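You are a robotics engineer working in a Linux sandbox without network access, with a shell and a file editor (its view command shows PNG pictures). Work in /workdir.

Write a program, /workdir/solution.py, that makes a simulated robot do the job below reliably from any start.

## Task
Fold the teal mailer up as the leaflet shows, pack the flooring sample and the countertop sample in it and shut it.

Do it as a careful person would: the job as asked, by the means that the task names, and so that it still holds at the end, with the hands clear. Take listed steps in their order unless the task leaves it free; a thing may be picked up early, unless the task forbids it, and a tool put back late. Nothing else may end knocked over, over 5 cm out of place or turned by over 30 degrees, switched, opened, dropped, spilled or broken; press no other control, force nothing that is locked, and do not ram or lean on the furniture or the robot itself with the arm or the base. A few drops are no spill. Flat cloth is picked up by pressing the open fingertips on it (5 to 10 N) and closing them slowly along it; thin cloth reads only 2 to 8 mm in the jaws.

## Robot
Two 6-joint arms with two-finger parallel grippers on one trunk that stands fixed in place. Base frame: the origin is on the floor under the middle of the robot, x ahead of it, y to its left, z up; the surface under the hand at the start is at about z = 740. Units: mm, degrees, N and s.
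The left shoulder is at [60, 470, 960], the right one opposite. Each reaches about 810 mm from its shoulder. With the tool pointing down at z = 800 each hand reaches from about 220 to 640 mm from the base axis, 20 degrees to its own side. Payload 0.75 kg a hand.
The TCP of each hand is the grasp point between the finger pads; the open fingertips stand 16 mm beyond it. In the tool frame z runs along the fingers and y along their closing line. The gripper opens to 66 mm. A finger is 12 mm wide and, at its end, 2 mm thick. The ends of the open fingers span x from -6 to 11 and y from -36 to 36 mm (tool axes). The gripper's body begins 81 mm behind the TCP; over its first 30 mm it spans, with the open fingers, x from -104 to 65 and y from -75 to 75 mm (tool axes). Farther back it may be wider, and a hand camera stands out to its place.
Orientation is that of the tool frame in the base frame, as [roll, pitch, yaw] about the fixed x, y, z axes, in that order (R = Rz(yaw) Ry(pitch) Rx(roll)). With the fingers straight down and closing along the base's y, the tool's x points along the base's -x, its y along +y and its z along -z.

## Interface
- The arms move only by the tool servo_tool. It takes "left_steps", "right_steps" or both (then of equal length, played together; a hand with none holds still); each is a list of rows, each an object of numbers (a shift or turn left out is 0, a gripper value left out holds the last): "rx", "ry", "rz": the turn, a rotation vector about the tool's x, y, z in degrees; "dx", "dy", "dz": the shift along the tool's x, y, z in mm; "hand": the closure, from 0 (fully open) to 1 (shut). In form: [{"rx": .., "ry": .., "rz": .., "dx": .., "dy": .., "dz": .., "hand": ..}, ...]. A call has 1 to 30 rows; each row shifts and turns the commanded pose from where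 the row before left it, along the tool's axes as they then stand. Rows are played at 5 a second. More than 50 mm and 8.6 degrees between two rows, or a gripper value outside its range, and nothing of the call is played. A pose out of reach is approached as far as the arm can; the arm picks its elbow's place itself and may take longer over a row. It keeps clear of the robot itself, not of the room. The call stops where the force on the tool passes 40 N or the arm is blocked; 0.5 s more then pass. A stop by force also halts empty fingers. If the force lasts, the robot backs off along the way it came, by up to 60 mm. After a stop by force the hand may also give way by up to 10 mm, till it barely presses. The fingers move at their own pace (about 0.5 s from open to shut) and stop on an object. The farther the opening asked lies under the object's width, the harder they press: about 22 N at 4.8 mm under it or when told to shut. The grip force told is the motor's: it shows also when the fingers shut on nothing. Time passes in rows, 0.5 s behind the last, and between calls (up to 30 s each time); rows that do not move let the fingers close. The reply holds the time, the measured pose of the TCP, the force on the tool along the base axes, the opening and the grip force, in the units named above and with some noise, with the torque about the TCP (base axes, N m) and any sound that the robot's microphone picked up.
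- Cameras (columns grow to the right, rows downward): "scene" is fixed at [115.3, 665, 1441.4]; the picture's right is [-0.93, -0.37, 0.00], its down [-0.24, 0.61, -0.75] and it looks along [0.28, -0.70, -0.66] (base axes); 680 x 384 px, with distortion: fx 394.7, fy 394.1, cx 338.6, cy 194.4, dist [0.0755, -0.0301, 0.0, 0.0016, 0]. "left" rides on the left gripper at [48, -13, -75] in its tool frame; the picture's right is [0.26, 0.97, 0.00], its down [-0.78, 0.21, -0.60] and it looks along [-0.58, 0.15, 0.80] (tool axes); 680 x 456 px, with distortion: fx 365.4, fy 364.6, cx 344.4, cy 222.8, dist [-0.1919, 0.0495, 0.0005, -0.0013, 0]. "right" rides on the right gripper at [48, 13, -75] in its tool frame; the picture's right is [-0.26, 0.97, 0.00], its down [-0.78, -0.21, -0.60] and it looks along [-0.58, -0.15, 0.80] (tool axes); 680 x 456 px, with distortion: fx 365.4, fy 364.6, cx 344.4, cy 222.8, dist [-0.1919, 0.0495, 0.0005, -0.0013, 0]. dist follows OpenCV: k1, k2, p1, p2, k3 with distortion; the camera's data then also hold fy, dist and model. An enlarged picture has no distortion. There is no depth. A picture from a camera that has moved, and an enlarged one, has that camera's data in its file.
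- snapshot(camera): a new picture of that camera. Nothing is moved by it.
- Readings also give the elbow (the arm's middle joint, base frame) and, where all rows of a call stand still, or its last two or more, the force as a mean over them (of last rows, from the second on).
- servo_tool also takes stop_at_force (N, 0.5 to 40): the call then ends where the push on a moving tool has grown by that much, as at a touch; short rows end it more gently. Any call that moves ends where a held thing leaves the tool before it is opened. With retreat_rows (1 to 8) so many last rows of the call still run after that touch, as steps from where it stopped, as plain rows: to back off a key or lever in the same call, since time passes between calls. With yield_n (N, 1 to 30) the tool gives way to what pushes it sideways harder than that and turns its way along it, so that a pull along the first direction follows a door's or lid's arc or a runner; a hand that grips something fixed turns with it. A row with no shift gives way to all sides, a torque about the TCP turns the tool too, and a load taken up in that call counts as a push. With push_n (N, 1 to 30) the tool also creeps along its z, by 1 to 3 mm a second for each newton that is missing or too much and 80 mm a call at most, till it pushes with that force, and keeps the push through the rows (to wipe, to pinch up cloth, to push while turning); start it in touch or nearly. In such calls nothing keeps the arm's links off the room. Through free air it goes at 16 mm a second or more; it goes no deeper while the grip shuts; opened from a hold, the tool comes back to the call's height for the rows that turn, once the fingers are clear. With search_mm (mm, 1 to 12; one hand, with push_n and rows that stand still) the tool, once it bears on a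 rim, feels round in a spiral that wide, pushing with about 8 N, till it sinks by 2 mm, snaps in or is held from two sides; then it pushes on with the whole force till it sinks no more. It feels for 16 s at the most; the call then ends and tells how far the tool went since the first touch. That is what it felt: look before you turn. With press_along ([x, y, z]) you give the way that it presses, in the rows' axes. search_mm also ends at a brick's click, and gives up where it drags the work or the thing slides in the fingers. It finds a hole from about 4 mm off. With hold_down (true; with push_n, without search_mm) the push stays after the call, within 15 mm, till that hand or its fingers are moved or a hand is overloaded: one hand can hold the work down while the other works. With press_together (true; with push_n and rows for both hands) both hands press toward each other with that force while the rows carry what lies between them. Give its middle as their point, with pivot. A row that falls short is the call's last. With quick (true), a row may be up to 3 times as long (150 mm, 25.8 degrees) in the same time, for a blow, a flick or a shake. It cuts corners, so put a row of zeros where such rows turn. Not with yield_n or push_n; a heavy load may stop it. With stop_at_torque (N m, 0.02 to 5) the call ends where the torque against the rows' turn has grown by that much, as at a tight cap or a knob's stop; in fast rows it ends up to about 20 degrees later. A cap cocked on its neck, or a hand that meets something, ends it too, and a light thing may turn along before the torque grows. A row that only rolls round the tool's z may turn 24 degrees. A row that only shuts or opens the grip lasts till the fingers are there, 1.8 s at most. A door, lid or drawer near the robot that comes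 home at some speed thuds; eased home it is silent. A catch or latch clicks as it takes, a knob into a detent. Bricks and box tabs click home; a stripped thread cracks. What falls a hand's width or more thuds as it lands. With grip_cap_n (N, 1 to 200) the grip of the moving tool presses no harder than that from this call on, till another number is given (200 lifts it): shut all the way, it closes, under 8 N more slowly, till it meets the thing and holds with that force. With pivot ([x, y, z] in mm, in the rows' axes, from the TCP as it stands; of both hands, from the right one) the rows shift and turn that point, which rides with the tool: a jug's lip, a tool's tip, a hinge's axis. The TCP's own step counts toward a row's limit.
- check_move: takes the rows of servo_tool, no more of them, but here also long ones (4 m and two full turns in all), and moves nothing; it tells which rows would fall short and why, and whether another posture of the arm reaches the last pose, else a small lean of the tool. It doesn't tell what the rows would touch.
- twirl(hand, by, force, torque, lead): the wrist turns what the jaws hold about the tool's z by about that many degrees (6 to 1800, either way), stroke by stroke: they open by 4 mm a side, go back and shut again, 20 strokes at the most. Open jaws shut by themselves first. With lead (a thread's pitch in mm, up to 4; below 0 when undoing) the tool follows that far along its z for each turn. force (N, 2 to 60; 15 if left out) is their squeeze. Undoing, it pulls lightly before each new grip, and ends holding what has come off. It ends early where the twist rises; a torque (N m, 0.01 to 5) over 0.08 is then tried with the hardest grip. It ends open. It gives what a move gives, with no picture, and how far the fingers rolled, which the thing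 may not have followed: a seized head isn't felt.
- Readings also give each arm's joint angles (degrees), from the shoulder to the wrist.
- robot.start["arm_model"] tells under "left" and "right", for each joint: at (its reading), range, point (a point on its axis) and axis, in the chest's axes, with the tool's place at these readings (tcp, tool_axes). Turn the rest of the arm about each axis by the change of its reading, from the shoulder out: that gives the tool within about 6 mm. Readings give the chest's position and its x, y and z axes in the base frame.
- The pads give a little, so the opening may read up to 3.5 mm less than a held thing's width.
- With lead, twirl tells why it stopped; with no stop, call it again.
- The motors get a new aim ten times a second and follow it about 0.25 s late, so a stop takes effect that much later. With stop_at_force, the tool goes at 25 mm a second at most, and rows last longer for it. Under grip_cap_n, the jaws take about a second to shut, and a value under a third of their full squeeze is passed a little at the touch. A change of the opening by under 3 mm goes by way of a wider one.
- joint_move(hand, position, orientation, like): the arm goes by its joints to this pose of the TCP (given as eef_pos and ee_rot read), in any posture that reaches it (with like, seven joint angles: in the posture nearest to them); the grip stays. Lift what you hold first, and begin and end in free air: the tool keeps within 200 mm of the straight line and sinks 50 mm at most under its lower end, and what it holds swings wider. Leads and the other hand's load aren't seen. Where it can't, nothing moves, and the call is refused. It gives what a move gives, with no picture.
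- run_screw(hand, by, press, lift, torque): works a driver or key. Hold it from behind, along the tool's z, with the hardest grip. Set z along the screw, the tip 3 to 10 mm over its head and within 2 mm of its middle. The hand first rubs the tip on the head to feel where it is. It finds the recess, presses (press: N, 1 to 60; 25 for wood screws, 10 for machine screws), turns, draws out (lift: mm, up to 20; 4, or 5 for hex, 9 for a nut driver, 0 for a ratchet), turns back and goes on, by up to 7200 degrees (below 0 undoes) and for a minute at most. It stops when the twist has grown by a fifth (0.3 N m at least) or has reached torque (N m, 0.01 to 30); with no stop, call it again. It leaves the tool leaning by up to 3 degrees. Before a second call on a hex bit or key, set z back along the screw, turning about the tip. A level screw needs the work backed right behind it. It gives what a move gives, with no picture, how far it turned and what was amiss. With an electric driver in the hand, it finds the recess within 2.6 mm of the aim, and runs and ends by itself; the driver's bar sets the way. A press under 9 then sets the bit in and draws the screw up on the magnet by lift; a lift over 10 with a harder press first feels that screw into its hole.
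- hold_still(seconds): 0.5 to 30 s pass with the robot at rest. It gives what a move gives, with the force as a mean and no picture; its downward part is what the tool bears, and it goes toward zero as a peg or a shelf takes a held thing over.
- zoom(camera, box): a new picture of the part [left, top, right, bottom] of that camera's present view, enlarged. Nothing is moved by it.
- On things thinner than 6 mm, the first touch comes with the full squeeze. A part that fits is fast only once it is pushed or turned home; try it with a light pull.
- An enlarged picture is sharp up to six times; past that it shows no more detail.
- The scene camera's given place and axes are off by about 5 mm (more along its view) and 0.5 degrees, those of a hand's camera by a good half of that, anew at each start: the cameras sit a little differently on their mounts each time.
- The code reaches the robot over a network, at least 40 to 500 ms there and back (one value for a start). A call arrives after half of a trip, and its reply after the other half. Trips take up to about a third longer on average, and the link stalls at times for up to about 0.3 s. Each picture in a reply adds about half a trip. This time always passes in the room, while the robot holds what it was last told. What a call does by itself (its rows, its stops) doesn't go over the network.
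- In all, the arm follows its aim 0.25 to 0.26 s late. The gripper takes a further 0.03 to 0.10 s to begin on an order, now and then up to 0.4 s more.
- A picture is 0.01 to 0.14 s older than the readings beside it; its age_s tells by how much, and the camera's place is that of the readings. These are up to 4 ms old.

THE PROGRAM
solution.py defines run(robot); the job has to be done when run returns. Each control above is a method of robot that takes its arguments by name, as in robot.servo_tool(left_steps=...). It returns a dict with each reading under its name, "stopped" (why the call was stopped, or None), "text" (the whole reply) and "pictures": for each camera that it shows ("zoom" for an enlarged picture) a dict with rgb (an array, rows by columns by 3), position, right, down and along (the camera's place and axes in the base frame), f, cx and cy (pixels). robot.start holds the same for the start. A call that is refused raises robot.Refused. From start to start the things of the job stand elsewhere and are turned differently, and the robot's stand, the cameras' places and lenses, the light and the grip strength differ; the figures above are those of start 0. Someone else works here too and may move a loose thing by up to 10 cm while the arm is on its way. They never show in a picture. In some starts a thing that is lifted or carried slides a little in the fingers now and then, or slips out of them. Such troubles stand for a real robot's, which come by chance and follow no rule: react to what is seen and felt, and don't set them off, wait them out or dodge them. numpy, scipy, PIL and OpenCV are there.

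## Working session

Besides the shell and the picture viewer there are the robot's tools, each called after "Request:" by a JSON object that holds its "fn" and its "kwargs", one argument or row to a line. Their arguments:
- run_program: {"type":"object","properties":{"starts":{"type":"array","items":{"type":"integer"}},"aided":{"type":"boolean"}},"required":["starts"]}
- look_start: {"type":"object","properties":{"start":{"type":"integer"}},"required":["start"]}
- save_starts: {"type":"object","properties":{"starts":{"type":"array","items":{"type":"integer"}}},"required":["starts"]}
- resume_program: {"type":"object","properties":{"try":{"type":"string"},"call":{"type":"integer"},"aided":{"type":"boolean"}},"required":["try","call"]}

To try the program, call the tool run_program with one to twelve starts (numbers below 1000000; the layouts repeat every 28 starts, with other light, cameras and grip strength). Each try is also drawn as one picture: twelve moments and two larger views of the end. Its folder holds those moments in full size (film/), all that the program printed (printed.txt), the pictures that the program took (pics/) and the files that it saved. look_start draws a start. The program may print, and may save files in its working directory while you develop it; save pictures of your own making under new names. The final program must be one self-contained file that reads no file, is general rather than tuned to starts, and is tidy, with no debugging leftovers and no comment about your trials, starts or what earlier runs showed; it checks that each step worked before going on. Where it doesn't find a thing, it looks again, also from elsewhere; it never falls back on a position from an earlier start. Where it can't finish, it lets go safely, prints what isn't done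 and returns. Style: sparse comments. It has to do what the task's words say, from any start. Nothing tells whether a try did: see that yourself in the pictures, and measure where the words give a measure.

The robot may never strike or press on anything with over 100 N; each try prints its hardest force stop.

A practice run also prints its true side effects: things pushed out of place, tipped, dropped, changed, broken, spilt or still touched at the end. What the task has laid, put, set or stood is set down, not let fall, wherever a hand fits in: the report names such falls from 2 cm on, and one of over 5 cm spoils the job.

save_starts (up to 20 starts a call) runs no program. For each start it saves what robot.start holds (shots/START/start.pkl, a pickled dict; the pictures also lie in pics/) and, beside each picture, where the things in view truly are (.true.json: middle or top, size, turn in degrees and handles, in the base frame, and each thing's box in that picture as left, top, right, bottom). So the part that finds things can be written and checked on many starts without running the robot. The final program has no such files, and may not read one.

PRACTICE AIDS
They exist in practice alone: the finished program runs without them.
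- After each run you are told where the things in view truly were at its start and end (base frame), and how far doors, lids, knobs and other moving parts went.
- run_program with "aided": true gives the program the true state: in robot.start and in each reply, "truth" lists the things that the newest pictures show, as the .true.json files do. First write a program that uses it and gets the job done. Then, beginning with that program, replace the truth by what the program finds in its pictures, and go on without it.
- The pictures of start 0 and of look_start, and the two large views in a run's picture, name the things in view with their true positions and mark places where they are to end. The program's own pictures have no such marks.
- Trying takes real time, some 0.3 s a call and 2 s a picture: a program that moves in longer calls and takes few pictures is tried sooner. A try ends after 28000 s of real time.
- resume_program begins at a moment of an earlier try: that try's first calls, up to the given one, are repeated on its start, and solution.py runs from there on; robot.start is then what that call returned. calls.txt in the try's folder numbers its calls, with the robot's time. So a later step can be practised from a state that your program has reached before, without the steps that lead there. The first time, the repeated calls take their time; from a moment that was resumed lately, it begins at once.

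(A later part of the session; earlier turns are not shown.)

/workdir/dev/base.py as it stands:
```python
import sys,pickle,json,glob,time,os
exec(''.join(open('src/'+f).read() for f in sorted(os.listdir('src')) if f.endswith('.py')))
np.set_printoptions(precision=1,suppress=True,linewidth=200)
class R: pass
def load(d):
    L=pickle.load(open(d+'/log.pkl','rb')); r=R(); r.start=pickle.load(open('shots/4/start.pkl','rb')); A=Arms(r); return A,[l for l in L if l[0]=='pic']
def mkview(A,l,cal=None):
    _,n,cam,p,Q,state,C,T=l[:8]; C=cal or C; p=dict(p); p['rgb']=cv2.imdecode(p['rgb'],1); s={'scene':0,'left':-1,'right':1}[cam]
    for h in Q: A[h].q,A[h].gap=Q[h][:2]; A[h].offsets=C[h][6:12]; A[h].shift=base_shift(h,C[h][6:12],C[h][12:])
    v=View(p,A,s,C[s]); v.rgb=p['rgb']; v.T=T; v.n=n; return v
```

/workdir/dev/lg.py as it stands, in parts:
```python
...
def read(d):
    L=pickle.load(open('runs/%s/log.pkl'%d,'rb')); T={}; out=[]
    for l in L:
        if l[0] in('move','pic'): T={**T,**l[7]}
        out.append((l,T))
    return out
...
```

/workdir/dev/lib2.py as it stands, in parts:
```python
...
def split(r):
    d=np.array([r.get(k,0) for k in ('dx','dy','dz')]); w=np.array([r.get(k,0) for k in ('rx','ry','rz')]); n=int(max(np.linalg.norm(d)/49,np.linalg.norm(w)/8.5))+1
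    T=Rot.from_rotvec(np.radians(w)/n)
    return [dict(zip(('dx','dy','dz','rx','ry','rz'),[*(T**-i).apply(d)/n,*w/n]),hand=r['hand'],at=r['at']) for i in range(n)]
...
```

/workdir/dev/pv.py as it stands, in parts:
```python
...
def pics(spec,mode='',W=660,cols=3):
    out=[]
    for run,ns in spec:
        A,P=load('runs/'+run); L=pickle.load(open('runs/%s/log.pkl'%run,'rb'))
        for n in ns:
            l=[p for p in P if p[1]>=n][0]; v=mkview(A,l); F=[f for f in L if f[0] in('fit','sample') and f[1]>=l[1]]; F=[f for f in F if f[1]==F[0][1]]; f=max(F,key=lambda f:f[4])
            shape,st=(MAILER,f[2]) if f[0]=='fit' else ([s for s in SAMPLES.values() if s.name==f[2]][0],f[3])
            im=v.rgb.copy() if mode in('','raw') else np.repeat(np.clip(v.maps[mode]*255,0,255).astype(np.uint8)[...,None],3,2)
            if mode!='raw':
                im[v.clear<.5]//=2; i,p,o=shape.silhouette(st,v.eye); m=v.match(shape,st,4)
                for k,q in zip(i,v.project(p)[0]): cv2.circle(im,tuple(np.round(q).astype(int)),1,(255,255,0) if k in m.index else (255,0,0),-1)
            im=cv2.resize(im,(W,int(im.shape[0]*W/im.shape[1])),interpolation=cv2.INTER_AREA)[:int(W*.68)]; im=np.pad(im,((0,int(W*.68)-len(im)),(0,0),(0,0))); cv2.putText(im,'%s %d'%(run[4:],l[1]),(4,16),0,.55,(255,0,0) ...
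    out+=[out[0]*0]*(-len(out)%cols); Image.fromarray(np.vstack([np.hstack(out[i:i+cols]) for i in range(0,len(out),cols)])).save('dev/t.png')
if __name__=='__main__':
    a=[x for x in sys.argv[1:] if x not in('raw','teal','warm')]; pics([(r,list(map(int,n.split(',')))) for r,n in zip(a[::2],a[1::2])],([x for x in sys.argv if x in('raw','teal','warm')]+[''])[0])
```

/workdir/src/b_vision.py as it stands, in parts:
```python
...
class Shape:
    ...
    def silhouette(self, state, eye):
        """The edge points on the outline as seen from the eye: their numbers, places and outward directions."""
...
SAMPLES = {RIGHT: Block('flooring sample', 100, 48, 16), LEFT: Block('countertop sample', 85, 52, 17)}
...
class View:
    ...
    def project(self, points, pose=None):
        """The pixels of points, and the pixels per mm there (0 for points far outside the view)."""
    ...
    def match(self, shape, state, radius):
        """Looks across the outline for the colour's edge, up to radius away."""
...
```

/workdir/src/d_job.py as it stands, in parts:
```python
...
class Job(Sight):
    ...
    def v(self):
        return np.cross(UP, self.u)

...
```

View /workdir/dev/t.png

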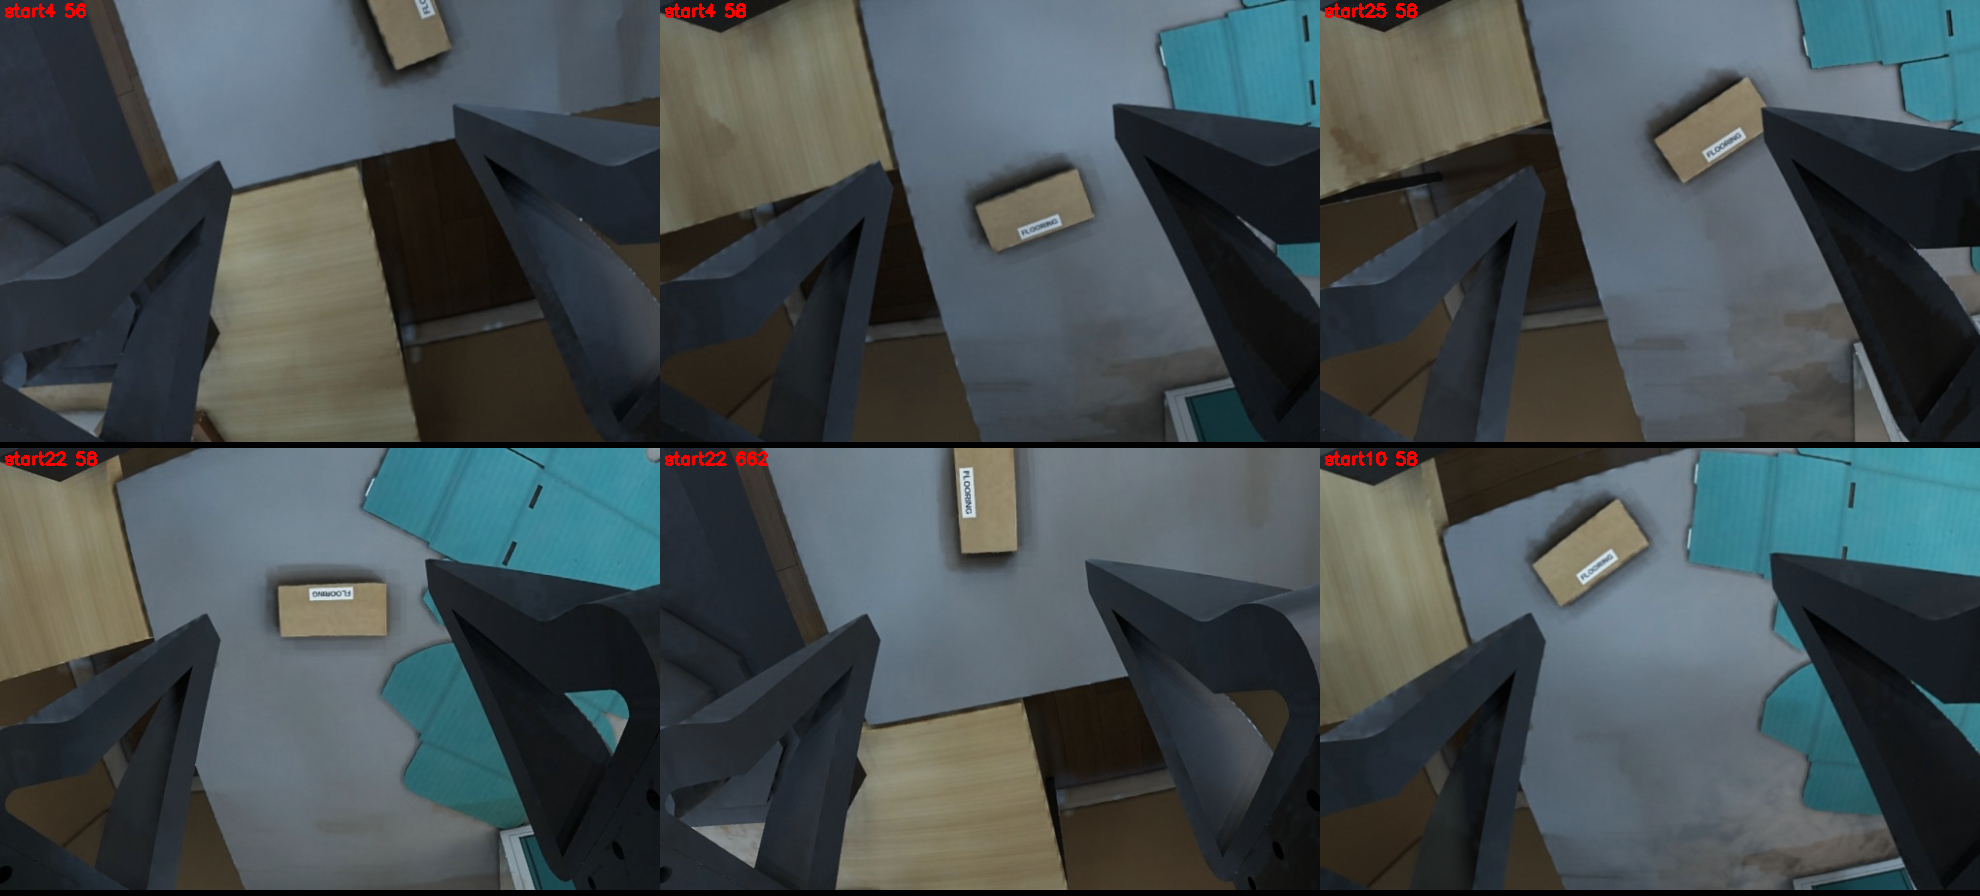

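```bash
cd /workdir && python3 - <<'E'
import sys; sys.argv=['x']
exec(open('dev/pv.py').read().split("if __name__=='__main__':\n    a=")[0])
out=[]
for run,n,name,c in (('078_start4',58,1,None),('078_start25',58,1,None),('078_start22',58,1,None),('078_start17',66,-1,None),('078_start22',90,-1,None)):
    A,P=load('runs/'+run); l=[p for p in P if p[1]>=n][0]; v=mkview(A,l); L=pickle.load(open('runs/%s/log.pkl'%run,'rb')); st=[f for f in L if f[0]=='sample' and f[1]>=n][0][3]; sh=SAMPLES[name]
    c=v.project(st[:3])[0].astype(int); r=80 if name>0 else 130; i,p,o=sh.silhouette(st,v.eye); m=v.match(sh,st,4); col=[]
    for im in (v.rgb,np.repeat(np.clip(v.maps['warm']*160+60,0,255).astype(np.uint8)[...,None],3,2)):
        im=cv2.resize(np.pad(im,((r,r),(r,r),(0,0)))[c[1]:c[1]+2*r,c[0]:c[0]+2*r],(400,400),interpolation=cv2.INTER_CUBIC)
        for k,q in zip(i,v.project(p)[0]): cv2.circle(im,tuple(np.round((q-c+r+.5)*200/r).astype(int)),2,(255,255,0) if k in m.index else (255,0,0),-1)
        col.append(im)
    out.append(np.vstack(col)); print(v.T[sh.name])
Image.fromarray(np.hstack(out)).save('dev/t.png')
E
```

```text
{'name': 'flooring sample', 'centre': [428.0, -337.0, 748.0], 'size': [100.0, 48.0, 16.0], 'yaw': 99.0, 'tilt': 0, 'foot_top_z': [740.0, 756.0]}
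{'name': 'flooring sample', 'centre': [361.0, -307.0, 748.0], 'size': [100.0, 48.0, 16.0], 'yaw': 111.0, 'tilt': 0, 'foot_top_z': [740.0, 756.0]}
{'name': 'flooring sample', 'centre': [377.0, -360.0, 748.0], 'size': [100.0, 48.0, 16.0], 'yaw': -101.0, 'tilt': 0, 'foot_top_z': [740.0, 756.0]}
{'name': 'countertop sample', 'centre': [367.0, 248.0, 748.0], 'size': [85.0, 52.0, 17.0], 'yaw': -45.0, 'tilt': 0, 'foot_top_z': [740.0, 757.0]}
{'name': 'countertop sample', 'centre': [365.0, 251.0, 748.0], 'size': [85.0, 52.0, 17.0], 'yaw': 93.0, 'tilt': 0, 'foot_top_z': [740.0, 757.0]}
```

View /workdir/dev/t.png

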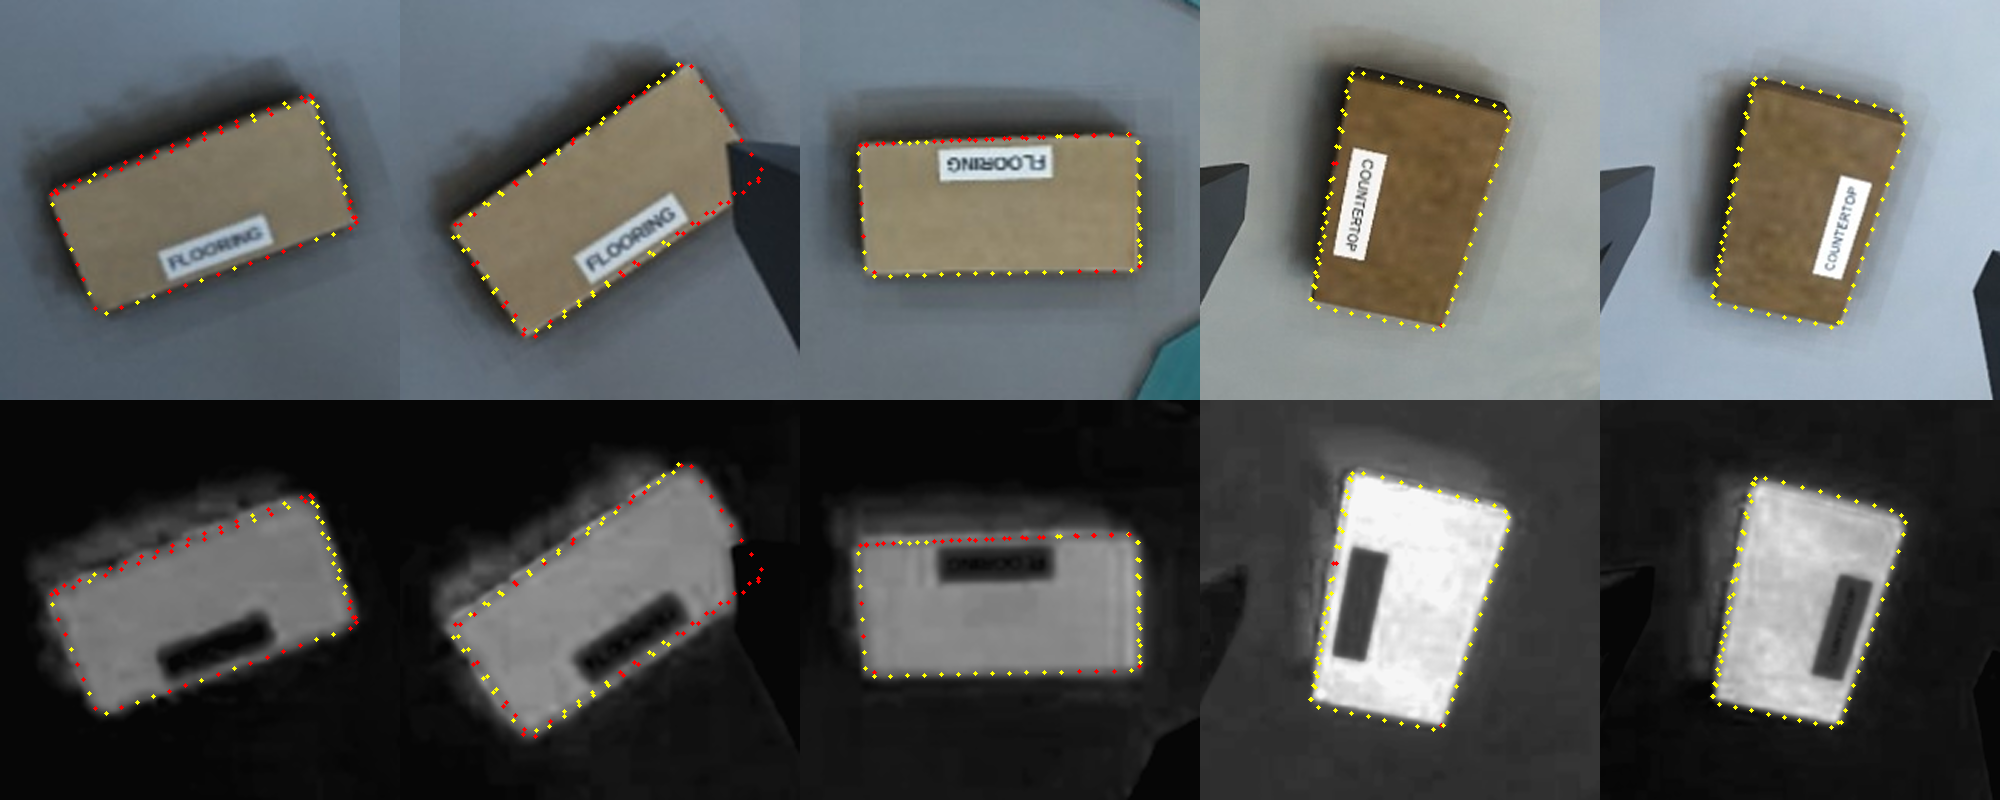

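```bash
cd /workdir; ls; ls src dev; wc -l src/*.py; cat dev/mk.py
```

```text
dev
pics
runs
shots
solution.py
src
start0
dev:
CAL.pkl
D4.pkl
D77.pkl
a1.py
a2.py
a3.py
a4.py
a5.py
a6.py
a7.py
a8.py
a9.py
b1.py
b2.py
b3.py
base.py
blank.png
c1.py
c2.py
c3.py
c4.py
c5.py
dry.py
dry2.py
e1.py
e10.py
e11.py
e2.py
e3.py
e4.py
e5.py
e5b.py
e6.py
e7.py
e8.py
e9.py
geo.py
lg.py
lib0.py
lib1.py
lib2.py
lp.py
mk.py
mont.py
ov.py
ov0.png
ov1.png
over.py
p1.py
pv.py
q.py
s1.py
s2.py
s3.py
s4.py
s5.py
s6.py
s9.py
t.png
t1.py
v1.py
v2.py
v3.py
v4.py
v5.py
v6.py
v7.py
x1.py

src:
a_arms.py
b_vision.py
c_sight.py
d_job.py
  340 src/a_arms.py
  270 src/b_vision.py
  188 src/c_sight.py
  657 src/d_job.py
 1455 total
"""mk.py [last step] | mk.py first last try [extra.py]: builds solution.py with the overlay"""
import sys,os,pickle
a=sys.argv[1:]; s=''.join(open('src/'+f).read() for f in sorted(os.listdir('src')) if f.endswith('.py'))
if a==['final']: open('solution.py','w').write(s); sys.exit()
s+=open('dev/over.py').read()
if len(a)==1: s+='LAST=%s\n'%a[0]
if len(a)>2:
    l=[l for l in pickle.load(open('runs/%s/log.pkl'%a[2],'rb')) if l[0]=='step' and l[2]==int(a[0])][0]
    s+='FIRST=%s; LAST=%s; RESUME=%r\n'%(a[0],a[1],(l[4],l[5])); print('resume',a[2],'call',l[4])
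    for f in a[3:]: s+=open(f).read()
open('solution.py','w').write(s)
```

```bash
cd /workdir; cat src/a_arms.py
```

```text
"""Folds the teal mailer, packs the two samples in it and shuts it.

Units are mm, degrees and N. Points on the mailer are (u, v, z) from the middle of its floor:
u to the right, v toward the lid, z up from the table. A side is +1 (right) or -1 (left).
"""
from collections import namedtuple
from contextlib import suppress

import cv2
import numpy as np
from scipy.spatial.transform import Rotation

TABLE = 740.0
PLATE_EDGE, PLATE_TOP = 180.0, 833.0
UP = np.array([0.0, 0.0, 1.0])
FREE = np.zeros(3)
RIGHT, LEFT = 1, -1
NAME = {RIGHT: 'right', LEFT: 'left'}


class Failed(Exception):
    """A step did not work out."""


# ---------------------------------------------------------------- geometry

def unit(v):
    v = np.asarray(v, float)
    return v / np.linalg.norm(v)


def cs(degrees):
    return np.cos(np.radians(degrees)), np.sin(np.radians(degrees))


def turn(vector):
    """The rotation matrix of a rotation vector in degrees."""
    return cv2.Rodrigues(np.radians(np.asarray(vector, float)))[0]


def rot(axis, degrees):
    return turn(unit(axis) * degrees)


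def frame(z, x):
    z = unit(z)
    x = unit(x - z * np.dot(x, z))
    return np.c_[x, np.cross(z, x), z]


def wrap(degrees, period=360):
    return (degrees + period / 2) % period - period / 2


# ---------------------------------------------------------------- arms

UPPER_ARM, FOREARM, HAND_LENGTH = np.array([59.55, 0, 300]), 300.0, 199.8
FLANGE = np.array([[0.0, 0, 1], [0, 1, 0], [-1, 0, 0]])
TIP = np.array([5.5, 0, 16])
OPENING = 66.0
# The joints' give under a load (degrees per N m), their sag and their friction (degrees).
GIVE = np.array([.2, .2, .16, .8, .42, 1])
SAG = np.array([0, .16, .13, 0, 0, 0])
FRICTION = np.array([.2, .42, .2, .22, .3, .25])

# A waypoint of the fingertips; what is left as None stays as it was.
Way = namedtuple('Way', 'point axes gap force', defaults=(None, None, None))
Row = namedtuple('Row', 'point axes gap')


def shoulder(side):
    return np.array([60, -470 * side, 960.0])


def links(side, q):
    """The elbow, the wrist and the tool's axes at joint angles q."""
    axes = turn((0, 0, side * q[0])) @ turn((0, q[1], 0))
    elbow = shoulder(side) + axes @ UPPER_ARM
    axes = axes @ turn((0, q[2] - 90, 0))
    wrist = elbow + axes[:, 0] * FOREARM
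    return elbow, wrist, axes @ turn((side * q[3], 0, 0)) @ turn((0, q[4], 0)) @ turn((side * q[5], 0, 0)) @ FLANGE


def forward(side, q):
    _, wrist, axes = links(side, q)
    return wrist + axes[:, 2] * HAND_LENGTH, axes


def inverse(side, point, axes, near):
    w = point - axes[:, 2] * HAND_LENGTH - shoulder(side)
    upper, crank = np.linalg.norm(UPPER_ARM), np.arctan2(UPPER_ARM[0], UPPER_ARM[2])
    bend = np.arccos(np.clip((w @ w - upper ** 2 - FOREARM ** 2) / (2 * upper * FOREARM), -1, 1))
    lean = np.arctan2(np.hypot(*w[:2]), w[2]) - np.arctan2(FOREARM * np.sin(bend), upper + FOREARM * np.cos(bend))
    waist, q2, q3 = np.degrees([np.arctan2(w[1], w[0]), lean - crank, bend + crank])
    m = (turn((0, 0, waist)) @ turn((0, q2 + q3 - 90, 0))).T @ axes @ FLANGE.T
    q4, q5, q6 = np.degrees([np.arctan2(m[1, 0], -m[2, 0]), np.arccos(np.clip(m[0, 0], -1, 1)),
                             np.arctan2(m[0, 1], m[0, 2])])
    postures = [near + wrap(np.array([side * waist, q2, q3, side * (q4 + flip), sign * q5, side * (q6 + flip)]) - near)
                for sign, flip in ((1, 0), (-1, 180))]
    return min(postures, key=lambda q: np.abs(q - near).sum())


def base_shift(side, offsets, error):
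    """How far an arm's base is off, given its joints' offsets and its tool's error over the middle of the table."""
    q = np.array([54, 45, 75, 0, 60, 54.0])
    return error + forward(side, q)[0] - forward(side, q + offsets)[0]


def gravity(q):
    """The torque of the arm's weight on each joint, in N m."""
    (c2, s2), (c3, s3), (c5, s5) = cs(q[1]), cs(q[1] + q[2] - 90), cs(q[4])
    at_elbow = 1.325 * FOREARM * c3 + 71 * (c3 * c5 - s3 * s5 * cs(q[3])[0])
    return .00981 * np.array([0, 2.18 * (UPPER_ARM[0] * c2 + UPPER_ARM[2] * s2) + at_elbow, at_elbow, 0, 0, 0])


class Arm:
    """One arm: where its fingertips are, and the commands that bring its soft joints to an aim."""

    def __init__(self, side, reply):
        self.side, self.name = side, NAME[side]
        self.tip = TIP
        self.offsets, self.shift = np.zeros(6), np.zeros(3)
        self.read(reply)
        self.opening = min(self.gap, OPENING)
        self.aim = self.q.copy()
        self.slack, self.bias, self.load = np.zeros((3, 6))
        self.command = self.row()

    def read(self, reply):
        axes = Rotation.from_euler('xyz', reply[self.name + '_ee_rot'], degrees=True).as_matrix()
        angles = np.delete(reply[self.name + '_joint angles'], 2)
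        self.q = inverse(self.side, np.array(reply[self.name + '_eef_pos']), axes, angles)
        self.gap = reply[self.name + '_finger_gap']

    def pose(self, q):
        point, axes = forward(self.side, q + self.offsets)
        return point + self.shift + axes @ self.tip, axes

    @property
    def point(self):
        return self.pose(self.q)[0]

    @property
    def goal(self):
        return self.pose(self.aim)[0]

    @property
    def axes(self):
        return self.pose(self.aim)[1]

    def joints(self, point, axes, near):
        return inverse(self.side, point - self.shift - axes @ self.tip, axes, near + self.offsets) - self.offsets

    def stay(self):
        """Takes the place that the fingertips have got to as their aim."""
        self.aim = self.joints(self.point, self.axes, self.aim)
        return self.point

    def row(self):
        weight = gravity(self.aim)
        lead = self.slack * (FRICTION + .1 * np.abs(weight)) - SAG * weight + self.load + self.bias
        return Row(*forward(self.side, self.aim + lead), self.opening)

    def torques(self, q, force):
        point = self.pose(q)[0]
        return np.array([(self.pose(q + .01 * d)[0] - point) @ force for d in np.eye(6)]) / np.radians(10)

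    def path(self, end, end_axes, step, swing_step):
        """Joint angles along a straight line; the wrist rolls the long way round where its range asks for it."""
        start, axes = self.pose(self.aim)
        swing = Rotation.align_vectors(end_axes[:, 2], axes[:, 2])[0].as_rotvec(degrees=True)
        short = Rotation.from_matrix((turn(swing) @ axes).T @ end_axes).as_rotvec(degrees=True)[2]
        paths = []
        for twist in (short, short - 360 * np.sign(short)):
            count = np.ceil(max(1, np.linalg.norm(end - start) / step, np.linalg.norm([*swing, twist]) / swing_step))
            path = [self.aim]
            for t in np.arange(1, count + 1) / count:
                between = turn(swing * t) @ axes @ turn((0, 0, twist * t))
                path.append(self.joints(start + (end - start) * t, between, path[-1]))
            paths.append(np.array(path[1:]))
            if np.abs(paths[-1]).max() < 174:
                break
        return min(paths, key=lambda path: np.abs(path).max())

    def rows(self, ways, step, swing_step):
        rows = []
        for way in (Way(*w) for w in ways):
            path = self.path(np.asarray(way.point, float), self.axes if way.axes is None else way.axes, step, swing_step)
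            gaps = np.linspace(self.opening, self.opening if way.gap is None else way.gap, len(path) + 1)[1:]
            for q, gap in zip(path, gaps):
                load = self.load if way.force is None else GIVE * self.torques(q, way.force)
                growth = (load - self.load) * ((load - self.load) * load > 0)
                self.slack = np.clip(self.slack + (q - self.aim + growth) / .12, -1, 1)
                self.aim, self.load, self.opening = q, load, gap
                rows.append(self.row())
        return rows

    def spheres(self):
        """Spheres (x, y, z, radius) that cover the arm, to mask it in pictures."""
        elbow, wrist, axes = links(self.side, self.q + self.offsets)
        arm = [(*p, 48) for p in np.r_[np.linspace(shoulder(self.side), elbow, 8), np.linspace(elbow, wrist, 8)]]
        hand = [(0, 0, z, 45) for z in (-170, -130)] + [(-75, 0, -120, 38), (55, 0, -82, 26)]
        hand += [(0, y, -90, 28) for y in range(-60, 61, 30)]
        hand += [(5.5 - .06 * s, k * (self.gap / 2 + 1 + .25 * s), 16 - s, 7 + .3 * s)
                 for s in (0, 5, 11, 18, 26, 36, 48, 62) for k in (1, -1)]
        hand = np.array(hand)
        return np.r_[arm, np.c_[wrist + (hand[:, :3] + UP * HAND_LENGTH) @ axes.T, hand[:, 3]]] + [*self.shift, 0]


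class Arms:
    """Plays waypoints on both arms. Indexed by side."""

    def __init__(self, robot):
        self.robot = robot
        self.reply = robot.start
        self.arm = {side: Arm(side, robot.start) for side in NAME}
        self.heard = ''

    def __getitem__(self, side):
        return self.arm[side]

    def take(self, reply):
        self.reply = reply
        self.heard += reply.get('heard') or ''
        for arm in self.arm.values():
            arm.read(reply)

    def sync(self, side, row):
        """Sets the commanded pose absolutely, as a stop leaves it unknown."""
        arm = self[side]
        angles = Rotation.from_matrix(row.axes).as_euler('xyz', degrees=True)
        with suppress(self.robot.Refused):
            self.take(self.robot.joint_move(hand=arm.name, position=row.point.tolist(), orientation=angles.tolist(),
                                            like=self.reply[arm.name + '_joint angles']))
        arm.command = row

    def steps(self, side, rows):
        steps, last = [], self[side].command
        for row in rows:
            shift = last.axes.T @ (row.point - last.point)
            spin = Rotation.from_matrix(last.axes.T @ row.axes).as_rotvec(degrees=True)
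            steps.append(dict(zip(('dx', 'dy', 'dz', 'rx', 'ry', 'rz'), map(float, (*shift, *spin))),
                              hand=float(np.clip(1 - row.gap / OPENING, 0, 1))))
            last = row
        return steps

    def within_limits(self, side, rows):
        out = [self[side].command]
        for row in rows:
            last = out[-1]
            spin = Rotation.from_matrix(last.axes.T @ row.axes).as_rotvec(degrees=True)
            count = int(max(np.linalg.norm(row.point - last.point) / 49, np.linalg.norm(spin) / 8.5)) + 1
            out += [Row(last.point + (row.point - last.point) * t, last.axes @ turn(spin * t), row.gap)
                    for t in np.arange(1, count + 1) / count]
        return out[1:]

    def play(self, rows, rest=0, **options):
        rows = {side: self.within_limits(side, r) for side, r in rows.items()}
        count = max(map(len, rows.values())) + rest
        rows = {side: r + r[-1:] * (count - len(r)) for side, r in rows.items()}
        done = 0
        while done < count:
            steps = {NAME[side] + '_steps': self.steps(side, r[done:done + 30]) for side, r in rows.items()}
            try:
                self.take(self.robot.servo_tool(**steps, **options))
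            except self.robot.Refused as refusal:
                self.halt(str(refusal))
            stop = self.reply['stopped']
            if stop and 'held thing' not in stop:
                self.halt(stop)
            done = done + int(stop.split()[3]) if stop else min(done + 30, count)
            for side, r in rows.items():
                self[side].command = r[done - 1]
                if stop:
                    self.sync(side, r[done - 1])
            if 'out of reach' in self.reply['text']:
                self.halt('out of reach')

    def halt(self, why):
        for side, arm in self.arm.items():
            arm.aim, arm.opening = arm.q.copy(), arm.command.gap
            arm.slack, arm.bias, arm.load = np.zeros((3, 6))
            self.sync(side, arm.row())
        raise Failed('an arm was stopped: ' + why)

    def together(self, ways, step=30, swing=5.5, rest=0, **options):
        self.play({side: self[side].rows(w, step, swing) for side, w in ways.items()}, rest, **options)

    def go(self, side, *ways, **options):
        self.together({side: ways}, **options)

    def settle(self, side, tries=3, tolerance=.8):
        """Takes up what the joints' friction has left of the way to the aim."""
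        arm = self[side]
        for _ in range(tries):
            if np.linalg.norm(arm.point - arm.goal) <= tolerance:
                break
            error = arm.aim - arm.q
            off = np.abs(error) > .06
            arm.bias = arm.bias + error * off * np.where(arm.slack * np.sign(error) > .6, 1, .5)
            arm.slack = np.where(off, np.sign(error), arm.slack)
            self.play({side: [arm.row()]})

    def calm(self, side):
        """Centres the command in the friction band, so that a resting arm does not creep."""
        self[side].slack = np.zeros(6)
        self.play({side: [self[side].row()]})

    def grip(self, side, gap=0, rest=3):
        self[side].opening = gap
        self.play({side: [self[side].row()]}, rest, grip_cap_n=200)

    def press(self, side, force):
        self.go(side, (self[side].stay(), None, None, -force * UP))
        self.calm(side)

    def land(self, sides, force, step=2.5):
        """Lowers the fingertips till they sink no more, and presses them down."""
        start = {side: self[side].goal for side in sides}
        sinking = list(sides)
        for k in range(1, 14):
            height = {side: self[side].point[2] for side in sinking}
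            self.together({side: [(start[side] - UP * k * step,)] for side in sinking})
            sinking = [side for side in sinking if k == 1 or height[side] - self[side].point[2] > .45 * step]
            if not sinking:
                break
        self.together({side: [(self[side].stay(), None, None, -force * UP)] for side in sides})

    def release(self, side, gap=30, back=70):
        """Opens the fingers and draws them back."""
        arm = self[side]
        point = arm.goal
        self.go(side, (point, None, None, FREE), (point, None, gap), (point,), (point,), (point - arm.axes[:, 2] * back,))

    def lift(self, *sides, height=90):
        self.together({side: [(self[side].goal + 3 * UP, None, None, FREE), (np.r_[self[side].goal[:2], TABLE + height],)]
                       for side in sides})

    def wait(self, seconds):
        self.take(self.robot.hold_still(seconds=seconds))
```

```bash
cd /workdir; cat src/b_vision.py
```

```text
# ---------------------------------------------------------------- shapes

def mirrored(points):
    return [(-u, v) for u, v in points]


def symmetric(points):
    return points + mirrored(points)[::-1]


def blank():
    """The die-cut: for each panel its parent, a point on its crease, the way out from that, and its outline."""
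    panels = {
        'floor': (None, None, None, symmetric([(93.3, -56.6), (93.3, 56.6)])),
        'front': ('floor', (0, -56.6), (0, -1), symmetric([(90, -121.6), (90, -56.6)])),
        'back': ('floor', (0, 56.6), (0, 1), symmetric([(90, 56.6), (90, 121.8)])),
        'lid': ('back', (0, 121.8), (0, 1), symmetric([(81.8, 121.8), (81.8, 231)])),
        'tuck': ('lid', (0, 231), (0, 1), symmetric([(77, 231), (77, 270), (70.3, 283), (56, 290)])),
    }
    for side in NAME:
        for name, parent, crease, outline in (
            ('front ear', 'front', 90, [(90, -119), (114.5, -118.8), (140.2, -103.5), (140.2, -61), (90, -61)]),
            ('back ear', 'back', 90, [(90, 61), (140.2, 61), (140.2, 103.5), (114.5, 118.5), (90, 118.5)]),
            ('outer', 'floor', 93.3, [(93.3, -58), (158.3, -58), (158.3, 58), (93.3, 58)]),
            ('rim', ('outer', side), 158.3, [(158.3, -53.8), (165, -53.8), (165, 53.8), (158.3, 53.8)]),
            ('inner', ('rim', side), 165, [(165, -53.8), (226, -51.2), (226, 51.2), (165, 53.8)]),
            ('wing', 'lid', 81.8, [(81.8, 125), (100, 129), (122.5, 149.5), (136.5, 169), (136.5, 204), (81.8, 225)]),
        ):
            panels[name, side] = parent, (side * crease, 0), (side, 0), outline if side > 0 else mirrored(outline)[::-1]
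    return panels


def placed(axes, point):
    return np.r_[np.c_[axes, point], [[0, 0, 0, 1]]]


class Shape:
    """Flat faces with points along their edges. A state begins with x, y, z, two tilts and the yaw."""

    def __init__(self, outlines, half_thickness):
        self.outlines = [np.c_[outline, np.zeros(len(outline)), np.ones(len(outline))] for outline in outlines]
        self.half = half_thickness
        points = []
        for face, outline in enumerate(self.outlines):
            for a, b in zip(outline, np.roll(outline, -1, 0)):
                count = int(np.linalg.norm(b - a) / 6)
                points += [(face, a + (b - a) * (k + .5) / count, [*unit(b - a)]) for k in range(count)]
        self.face, self.points, self.tangents = map(np.array, zip(*points))

    @staticmethod
    def base(state):
        return placed(turn((0, 0, state[5])) @ turn((*state[3:5], 0)), state[:3])

    def edges(self, state, eye):
        """The edge points on the side that faces the eye, their tangents and the faces' normals toward the eye."""
        frames = self.frames(state)[self.face, :3]
        points = np.einsum('nij,nj->ni', frames, self.points)
        facing = np.sign(((eye - points) * frames[..., 2]).sum(1))[:, None]
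        tangents = np.einsum('nij,nj->ni', frames, self.tangents) * facing
        return points + frames[..., 2] * facing * self.half, tangents

    def covers(self, state, eye, points):
        """Whether the rays from the eye through the points meet the shape."""
        covered = np.zeros(points.shape[:-1], bool)
        for face, outline in zip(self.frames(state), self.outlines):
            origin, rays = (eye - face[:3, 3]) @ face[:3, :3], (points - eye) @ face[:3, :3]
            reach = (np.sign(origin[2]) * self.half - origin[2]) / (rays[..., 2] + 1e-9)
            sides = np.roll(outline, -1, 0) - outline
            inward = np.c_[-sides[:, 1], sides[:, 0]]
            spots = origin[:2] + rays[..., :2] * reach[..., None]
            covered |= (reach > 0) & (spots @ inward.T >= (outline[:, :2] * inward).sum(1)).all(-1)
        return covered

    def silhouette(self, state, eye):
        """The edge points on the outline as seen from the eye: their numbers, places and outward directions."""
        points, tangents = self.edges(state, eye)
        outward = np.cross(tangents, eye - points)
        outward /= np.linalg.norm(outward, axis=1)[:, None]
        covered = self.covers(state, eye, points[:, None] + outward[:, None] * np.array([2, 3.5, 6, -3])[:, None])
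        index = np.nonzero(~covered[:, :3].any(1) & covered[:, 3])[0]
        return index, points[index], outward[index]


class Mailer(Shape):
    """The state goes on with the angle of each crease."""
    colour = 'teal'

    def __init__(self):
        self.panels = blank()
        self.index = {name: 5 + k for k, name in enumerate(self.panels) if k}
        super().__init__([panel[3] for panel in self.panels.values()], 1.5)

    def frames(self, state):
        frames = {'floor': self.base(state) @ placed(np.eye(3), 1.5 * UP)}
        for name, (parent, crease, out, _) in list(self.panels.items())[1:]:
            fold = turn(np.array([out[1], -out[0], 0]) * state[self.index[name]])
            crease = np.array([*crease, 0])
            frames[name] = frames[parent] @ placed(fold, crease - fold @ crease)
        return np.array(list(frames.values()))


class Block(Shape):
    colour = 'warm'

    def __init__(self, name, length, width, height):
        self.name, self.length, self.width, self.height = name, length, width, height
        half = np.array([length, width, height]) / 2
        self.sides, outlines = [], []
        for x, y, z in ((0, 1, 2), (1, 2, 0), (2, 0, 1)):
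            for sign in (1, -1):
                self.sides.append(placed(np.eye(3)[:, [x, y, z]], sign * half[z] * np.eye(3)[z] + half[2] * UP))
                outlines.append(symmetric([(half[x], -half[y]), (half[x], half[y])]))
        super().__init__(outlines, 0)

    def frames(self, state):
        return self.base(state) @ np.array(self.sides)


MAILER = Mailer()
SAMPLES = {RIGHT: Block('flooring sample', 100, 48, 16), LEFT: Block('countertop sample', 85, 52, 17)}


# ---------------------------------------------------------------- pictures

class View:
    """A picture with its camera's pose, its colour maps and a mask of what the robot leaves clear."""

    def __init__(self, picture, arms, side, calibration):
        self.side = side
        u, _, vt = np.linalg.svd(np.c_[picture['right'], picture['down'], picture['along']])
        self.read_pose = placed(u @ vt, picture['position'])
        self.q = arms[side].q.copy() if side else None
        self.focal = np.array([picture['f'], picture.get('fy', picture['f'])])
        self.centre = np.array([picture['cx'], picture['cy']])
        self.dist = picture.get('dist', np.zeros(5))
        self.pose = self.corrected(calibration)
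        red, green, blue = np.log(cv2.GaussianBlur(picture['rgb'].astype(np.float32), (0, 0), .8) + 6).transpose(2, 0, 1)
        self.maps = {'teal': np.clip((green - red - .22) / .36, 0, 1), 'warm': np.clip(red - blue, -.2, .7) / .6}
        self.clear = np.ones(red.shape, np.float32)
        spheres = np.r_[arms[LEFT].spheres(), arms[RIGHT].spheres()]
        pixels, scale = self.project(spheres[:, :3])
        for pixel, radius, k in zip(pixels, spheres[:, 3], scale):
            if 0 < k < self.focal[0] / (radius + 20):
                cv2.circle(self.clear, tuple(np.round(pixel).astype(int)), int(1.1 * k * radius + 2), 0, -1)

    def corrected(self, calibration):
        """The camera's true pose, given the errors of its mount and then those of its arm's joints."""
        mount = placed(turn(calibration[3:6]), calibration[:3])
        if not self.side:
            return self.read_pose @ mount
        read, true = (placed(*forward(self.side, q)[::-1]) for q in (self.q, self.q + calibration[6:12]))
        true[:3, 3] += base_shift(self.side, calibration[6:12], calibration[12:])
        return true @ np.linalg.inv(read) @ self.read_pose @ mount

    @property
    def eye(self):
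        return self.pose[:3, 3]

    def project(self, points, pose=None):
        """The pixels of points, and the pixels per mm there (0 for points far outside the view)."""
        pose = self.pose if pose is None else pose
        local = (points - pose[:3, 3]) @ pose[:3, :3]
        depth = np.maximum(local[..., 2], 1)
        x, y = np.clip(local[..., 0] / depth, -1.7, 1.7), np.clip(local[..., 1] / depth, -1.7, 1.7)
        k1, k2, p1, p2, _ = self.dist
        r2 = x * x + y * y
        gain = 1 + k1 * r2 + k2 * r2 * r2
        x, y = x * gain + 2 * p1 * x * y + p2 * (r2 + 2 * x * x), y * gain + p1 * (r2 + 2 * y * y) + 2 * p2 * x * y
        return np.stack([x, y], -1) * self.focal + self.centre, self.focal[0] / depth * (r2 < 2.8) * (depth > 1)

    @staticmethod
    def sample(image, pixels):
        pixels = pixels.astype(np.float32)
        return cv2.remap(image, pixels[..., 0], pixels[..., 1], cv2.INTER_LINEAR)

    def contrast(self, colour, inside, outside):
        """How much more of the colour there is at the inner points than at the outer ones, where both are clear."""
        pixels = self.project(inside)[0], self.project(outside)[0]
        clear = (self.sample(self.clear, pixels[0]) * self.sample(self.clear, pixels[1])) > .99
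        rise = (PLATE_TOP - outside[..., 2]) / (self.eye[2] - outside[..., 2])
        clear &= (rise < 0) | (outside[..., 0] + rise * (self.eye[0] - outside[..., 0]) > PLATE_EDGE)
        return (self.sample(self.maps[colour], pixels[0]) - self.sample(self.maps[colour], pixels[1])) * clear, clear

    def overlap(self, shape, state):
        """The area of the shape's picture that has its colour, less the area that has not, in square mm."""
        pixels, scale = self.project(shape.edges(state, self.eye)[0])
        mask = np.zeros(self.clear.shape, np.uint8)
        for face in range(len(shape.outlines)):
            cv2.fillPoly(mask, [np.round(8 * pixels[shape.face == face]).astype(np.int32)], 1, shift=3)
        return (mask * self.clear * (2 * self.maps[shape.colour] - 1)).sum() / max(scale.mean(), .3) ** 2

    def match(self, shape, state, radius):
        """Looks across the outline for the colour's edge, up to radius away."""
        index, points, outward = shape.silhouette(state, self.eye)
        if not len(index):
            return Match(self, index, np.zeros((0, 2)), np.zeros((0, 2)), 0)
        offsets = np.linspace(-radius, radius, 33)
        width = np.maximum(radius / 6, 1.6 / np.maximum(self.project(points)[1], .1))[:, None, None]
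        line = points[:, None] + outward[:, None] * offsets[:, None]
        contrast, clear = self.contrast(shape.colour, line - outward[:, None] * width, line + outward[:, None] * width)
        best = (contrast * (1 - .4 * (offsets / radius) ** 2)).argmax(1)
        rows = np.arange(len(index))
        seen = clear[:, 8:25].all(1)
        found = seen & (contrast[rows, best] > .35) & (best % 32 > 0)
        points, outward = line[rows, best][found], outward[found]
        pixels = self.project(points)[0]
        along = self.project(points + shape.edges(state, self.eye)[1][index[found]])[0] - pixels
        normals = along[:, ::-1] * [1, -1]
        normals /= ((self.project(points + outward)[0] - pixels) * normals).sum(1)[:, None]
        return Match(self, index[found], pixels, normals, seen.sum())


class Match(namedtuple('Match', 'view index pixels normals tried')):
    """Edge points of a shape found in a view."""

    def misses(self, shape, state, pose=None):
        points = shape.edges(state, self.view.eye)[0][self.index]
        return ((self.view.project(points, pose)[0] - self.pixels) * self.normals).sum(1)


def solve(misses, start, prior, spread, scale, rounds=2):
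    """Robust least squares with a Gaussian prior; gives the estimate and its spread."""
    x, free = start.copy(), np.nonzero(spread)[0]
    for _ in range(rounds):
        miss = misses(x)
        slopes = np.array([misses(x + .02 * np.eye(len(x))[k]) - miss for k in free]).T / .02
        weights = .15 / (scale ** 2 + miss ** 2)
        information = slopes.T * weights @ slopes + np.diag(spread[free] ** -2.0)
        x[free] -= np.linalg.solve(information, slopes.T @ (weights * miss) + (x - prior)[free] / spread[free] ** 2)
    spread = np.zeros(len(x))
    spread[free] = np.sqrt(np.diag(np.linalg.inv(information)))
    return x, spread


Fit = namedtuple('Fit', 'state spread hits share matches')


def track(shape, views, prior, spread, radii=(14, 9, 6, 4, 3), start=None):
    """Fits the shape's outline to the colour edges near it."""
    state = prior if start is None else start
    for radius in radii:
        matches = [view.match(shape, state, radius) for view in views]
        state, left = solve(lambda x: np.concatenate([m.misses(shape, x) for m in matches]),
                            state, prior, spread, max(1, radius / 3))
    hits = sum((np.abs(m.misses(shape, state)) < 2.5).sum() for m in matches)
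    return Fit(state, left, hits, hits / max(1, sum(m.tried for m in matches)), matches)


def search(shape, views, state, shifts, turns, margin):
    """The state, among those shifted and turned on the table, whose outline has the colour inside and not outside."""
    best = -np.inf, state
    for angle in turns:
        turned = state + np.eye(len(state))[5] * angle
        scores = np.zeros(len(shifts))
        for view in views:
            _, points, outward = shape.silhouette(turned, view.eye)
            keep = slice(None, None, 1 + len(points) // 90)
            points, outward = points[keep] + shifts[:, None], outward[keep] * margin
            contrast, clear = view.contrast(shape.colour, points - outward, points + outward)
            scores += (contrast - .3 * clear).mean(1)
        if scores.max() > best[0]:
            best = scores.max(), turned + np.r_[shifts[scores.argmax()], np.zeros(len(state) - 3)]
    return best[1]


def grid(reach_x, reach_y, step):
    x, y = np.meshgrid(np.arange(-reach_x, reach_x + 1, step), np.arange(-reach_y, reach_y + 1, step))
    return np.c_[x.ravel(), y.ravel(), np.zeros(x.size)]
```

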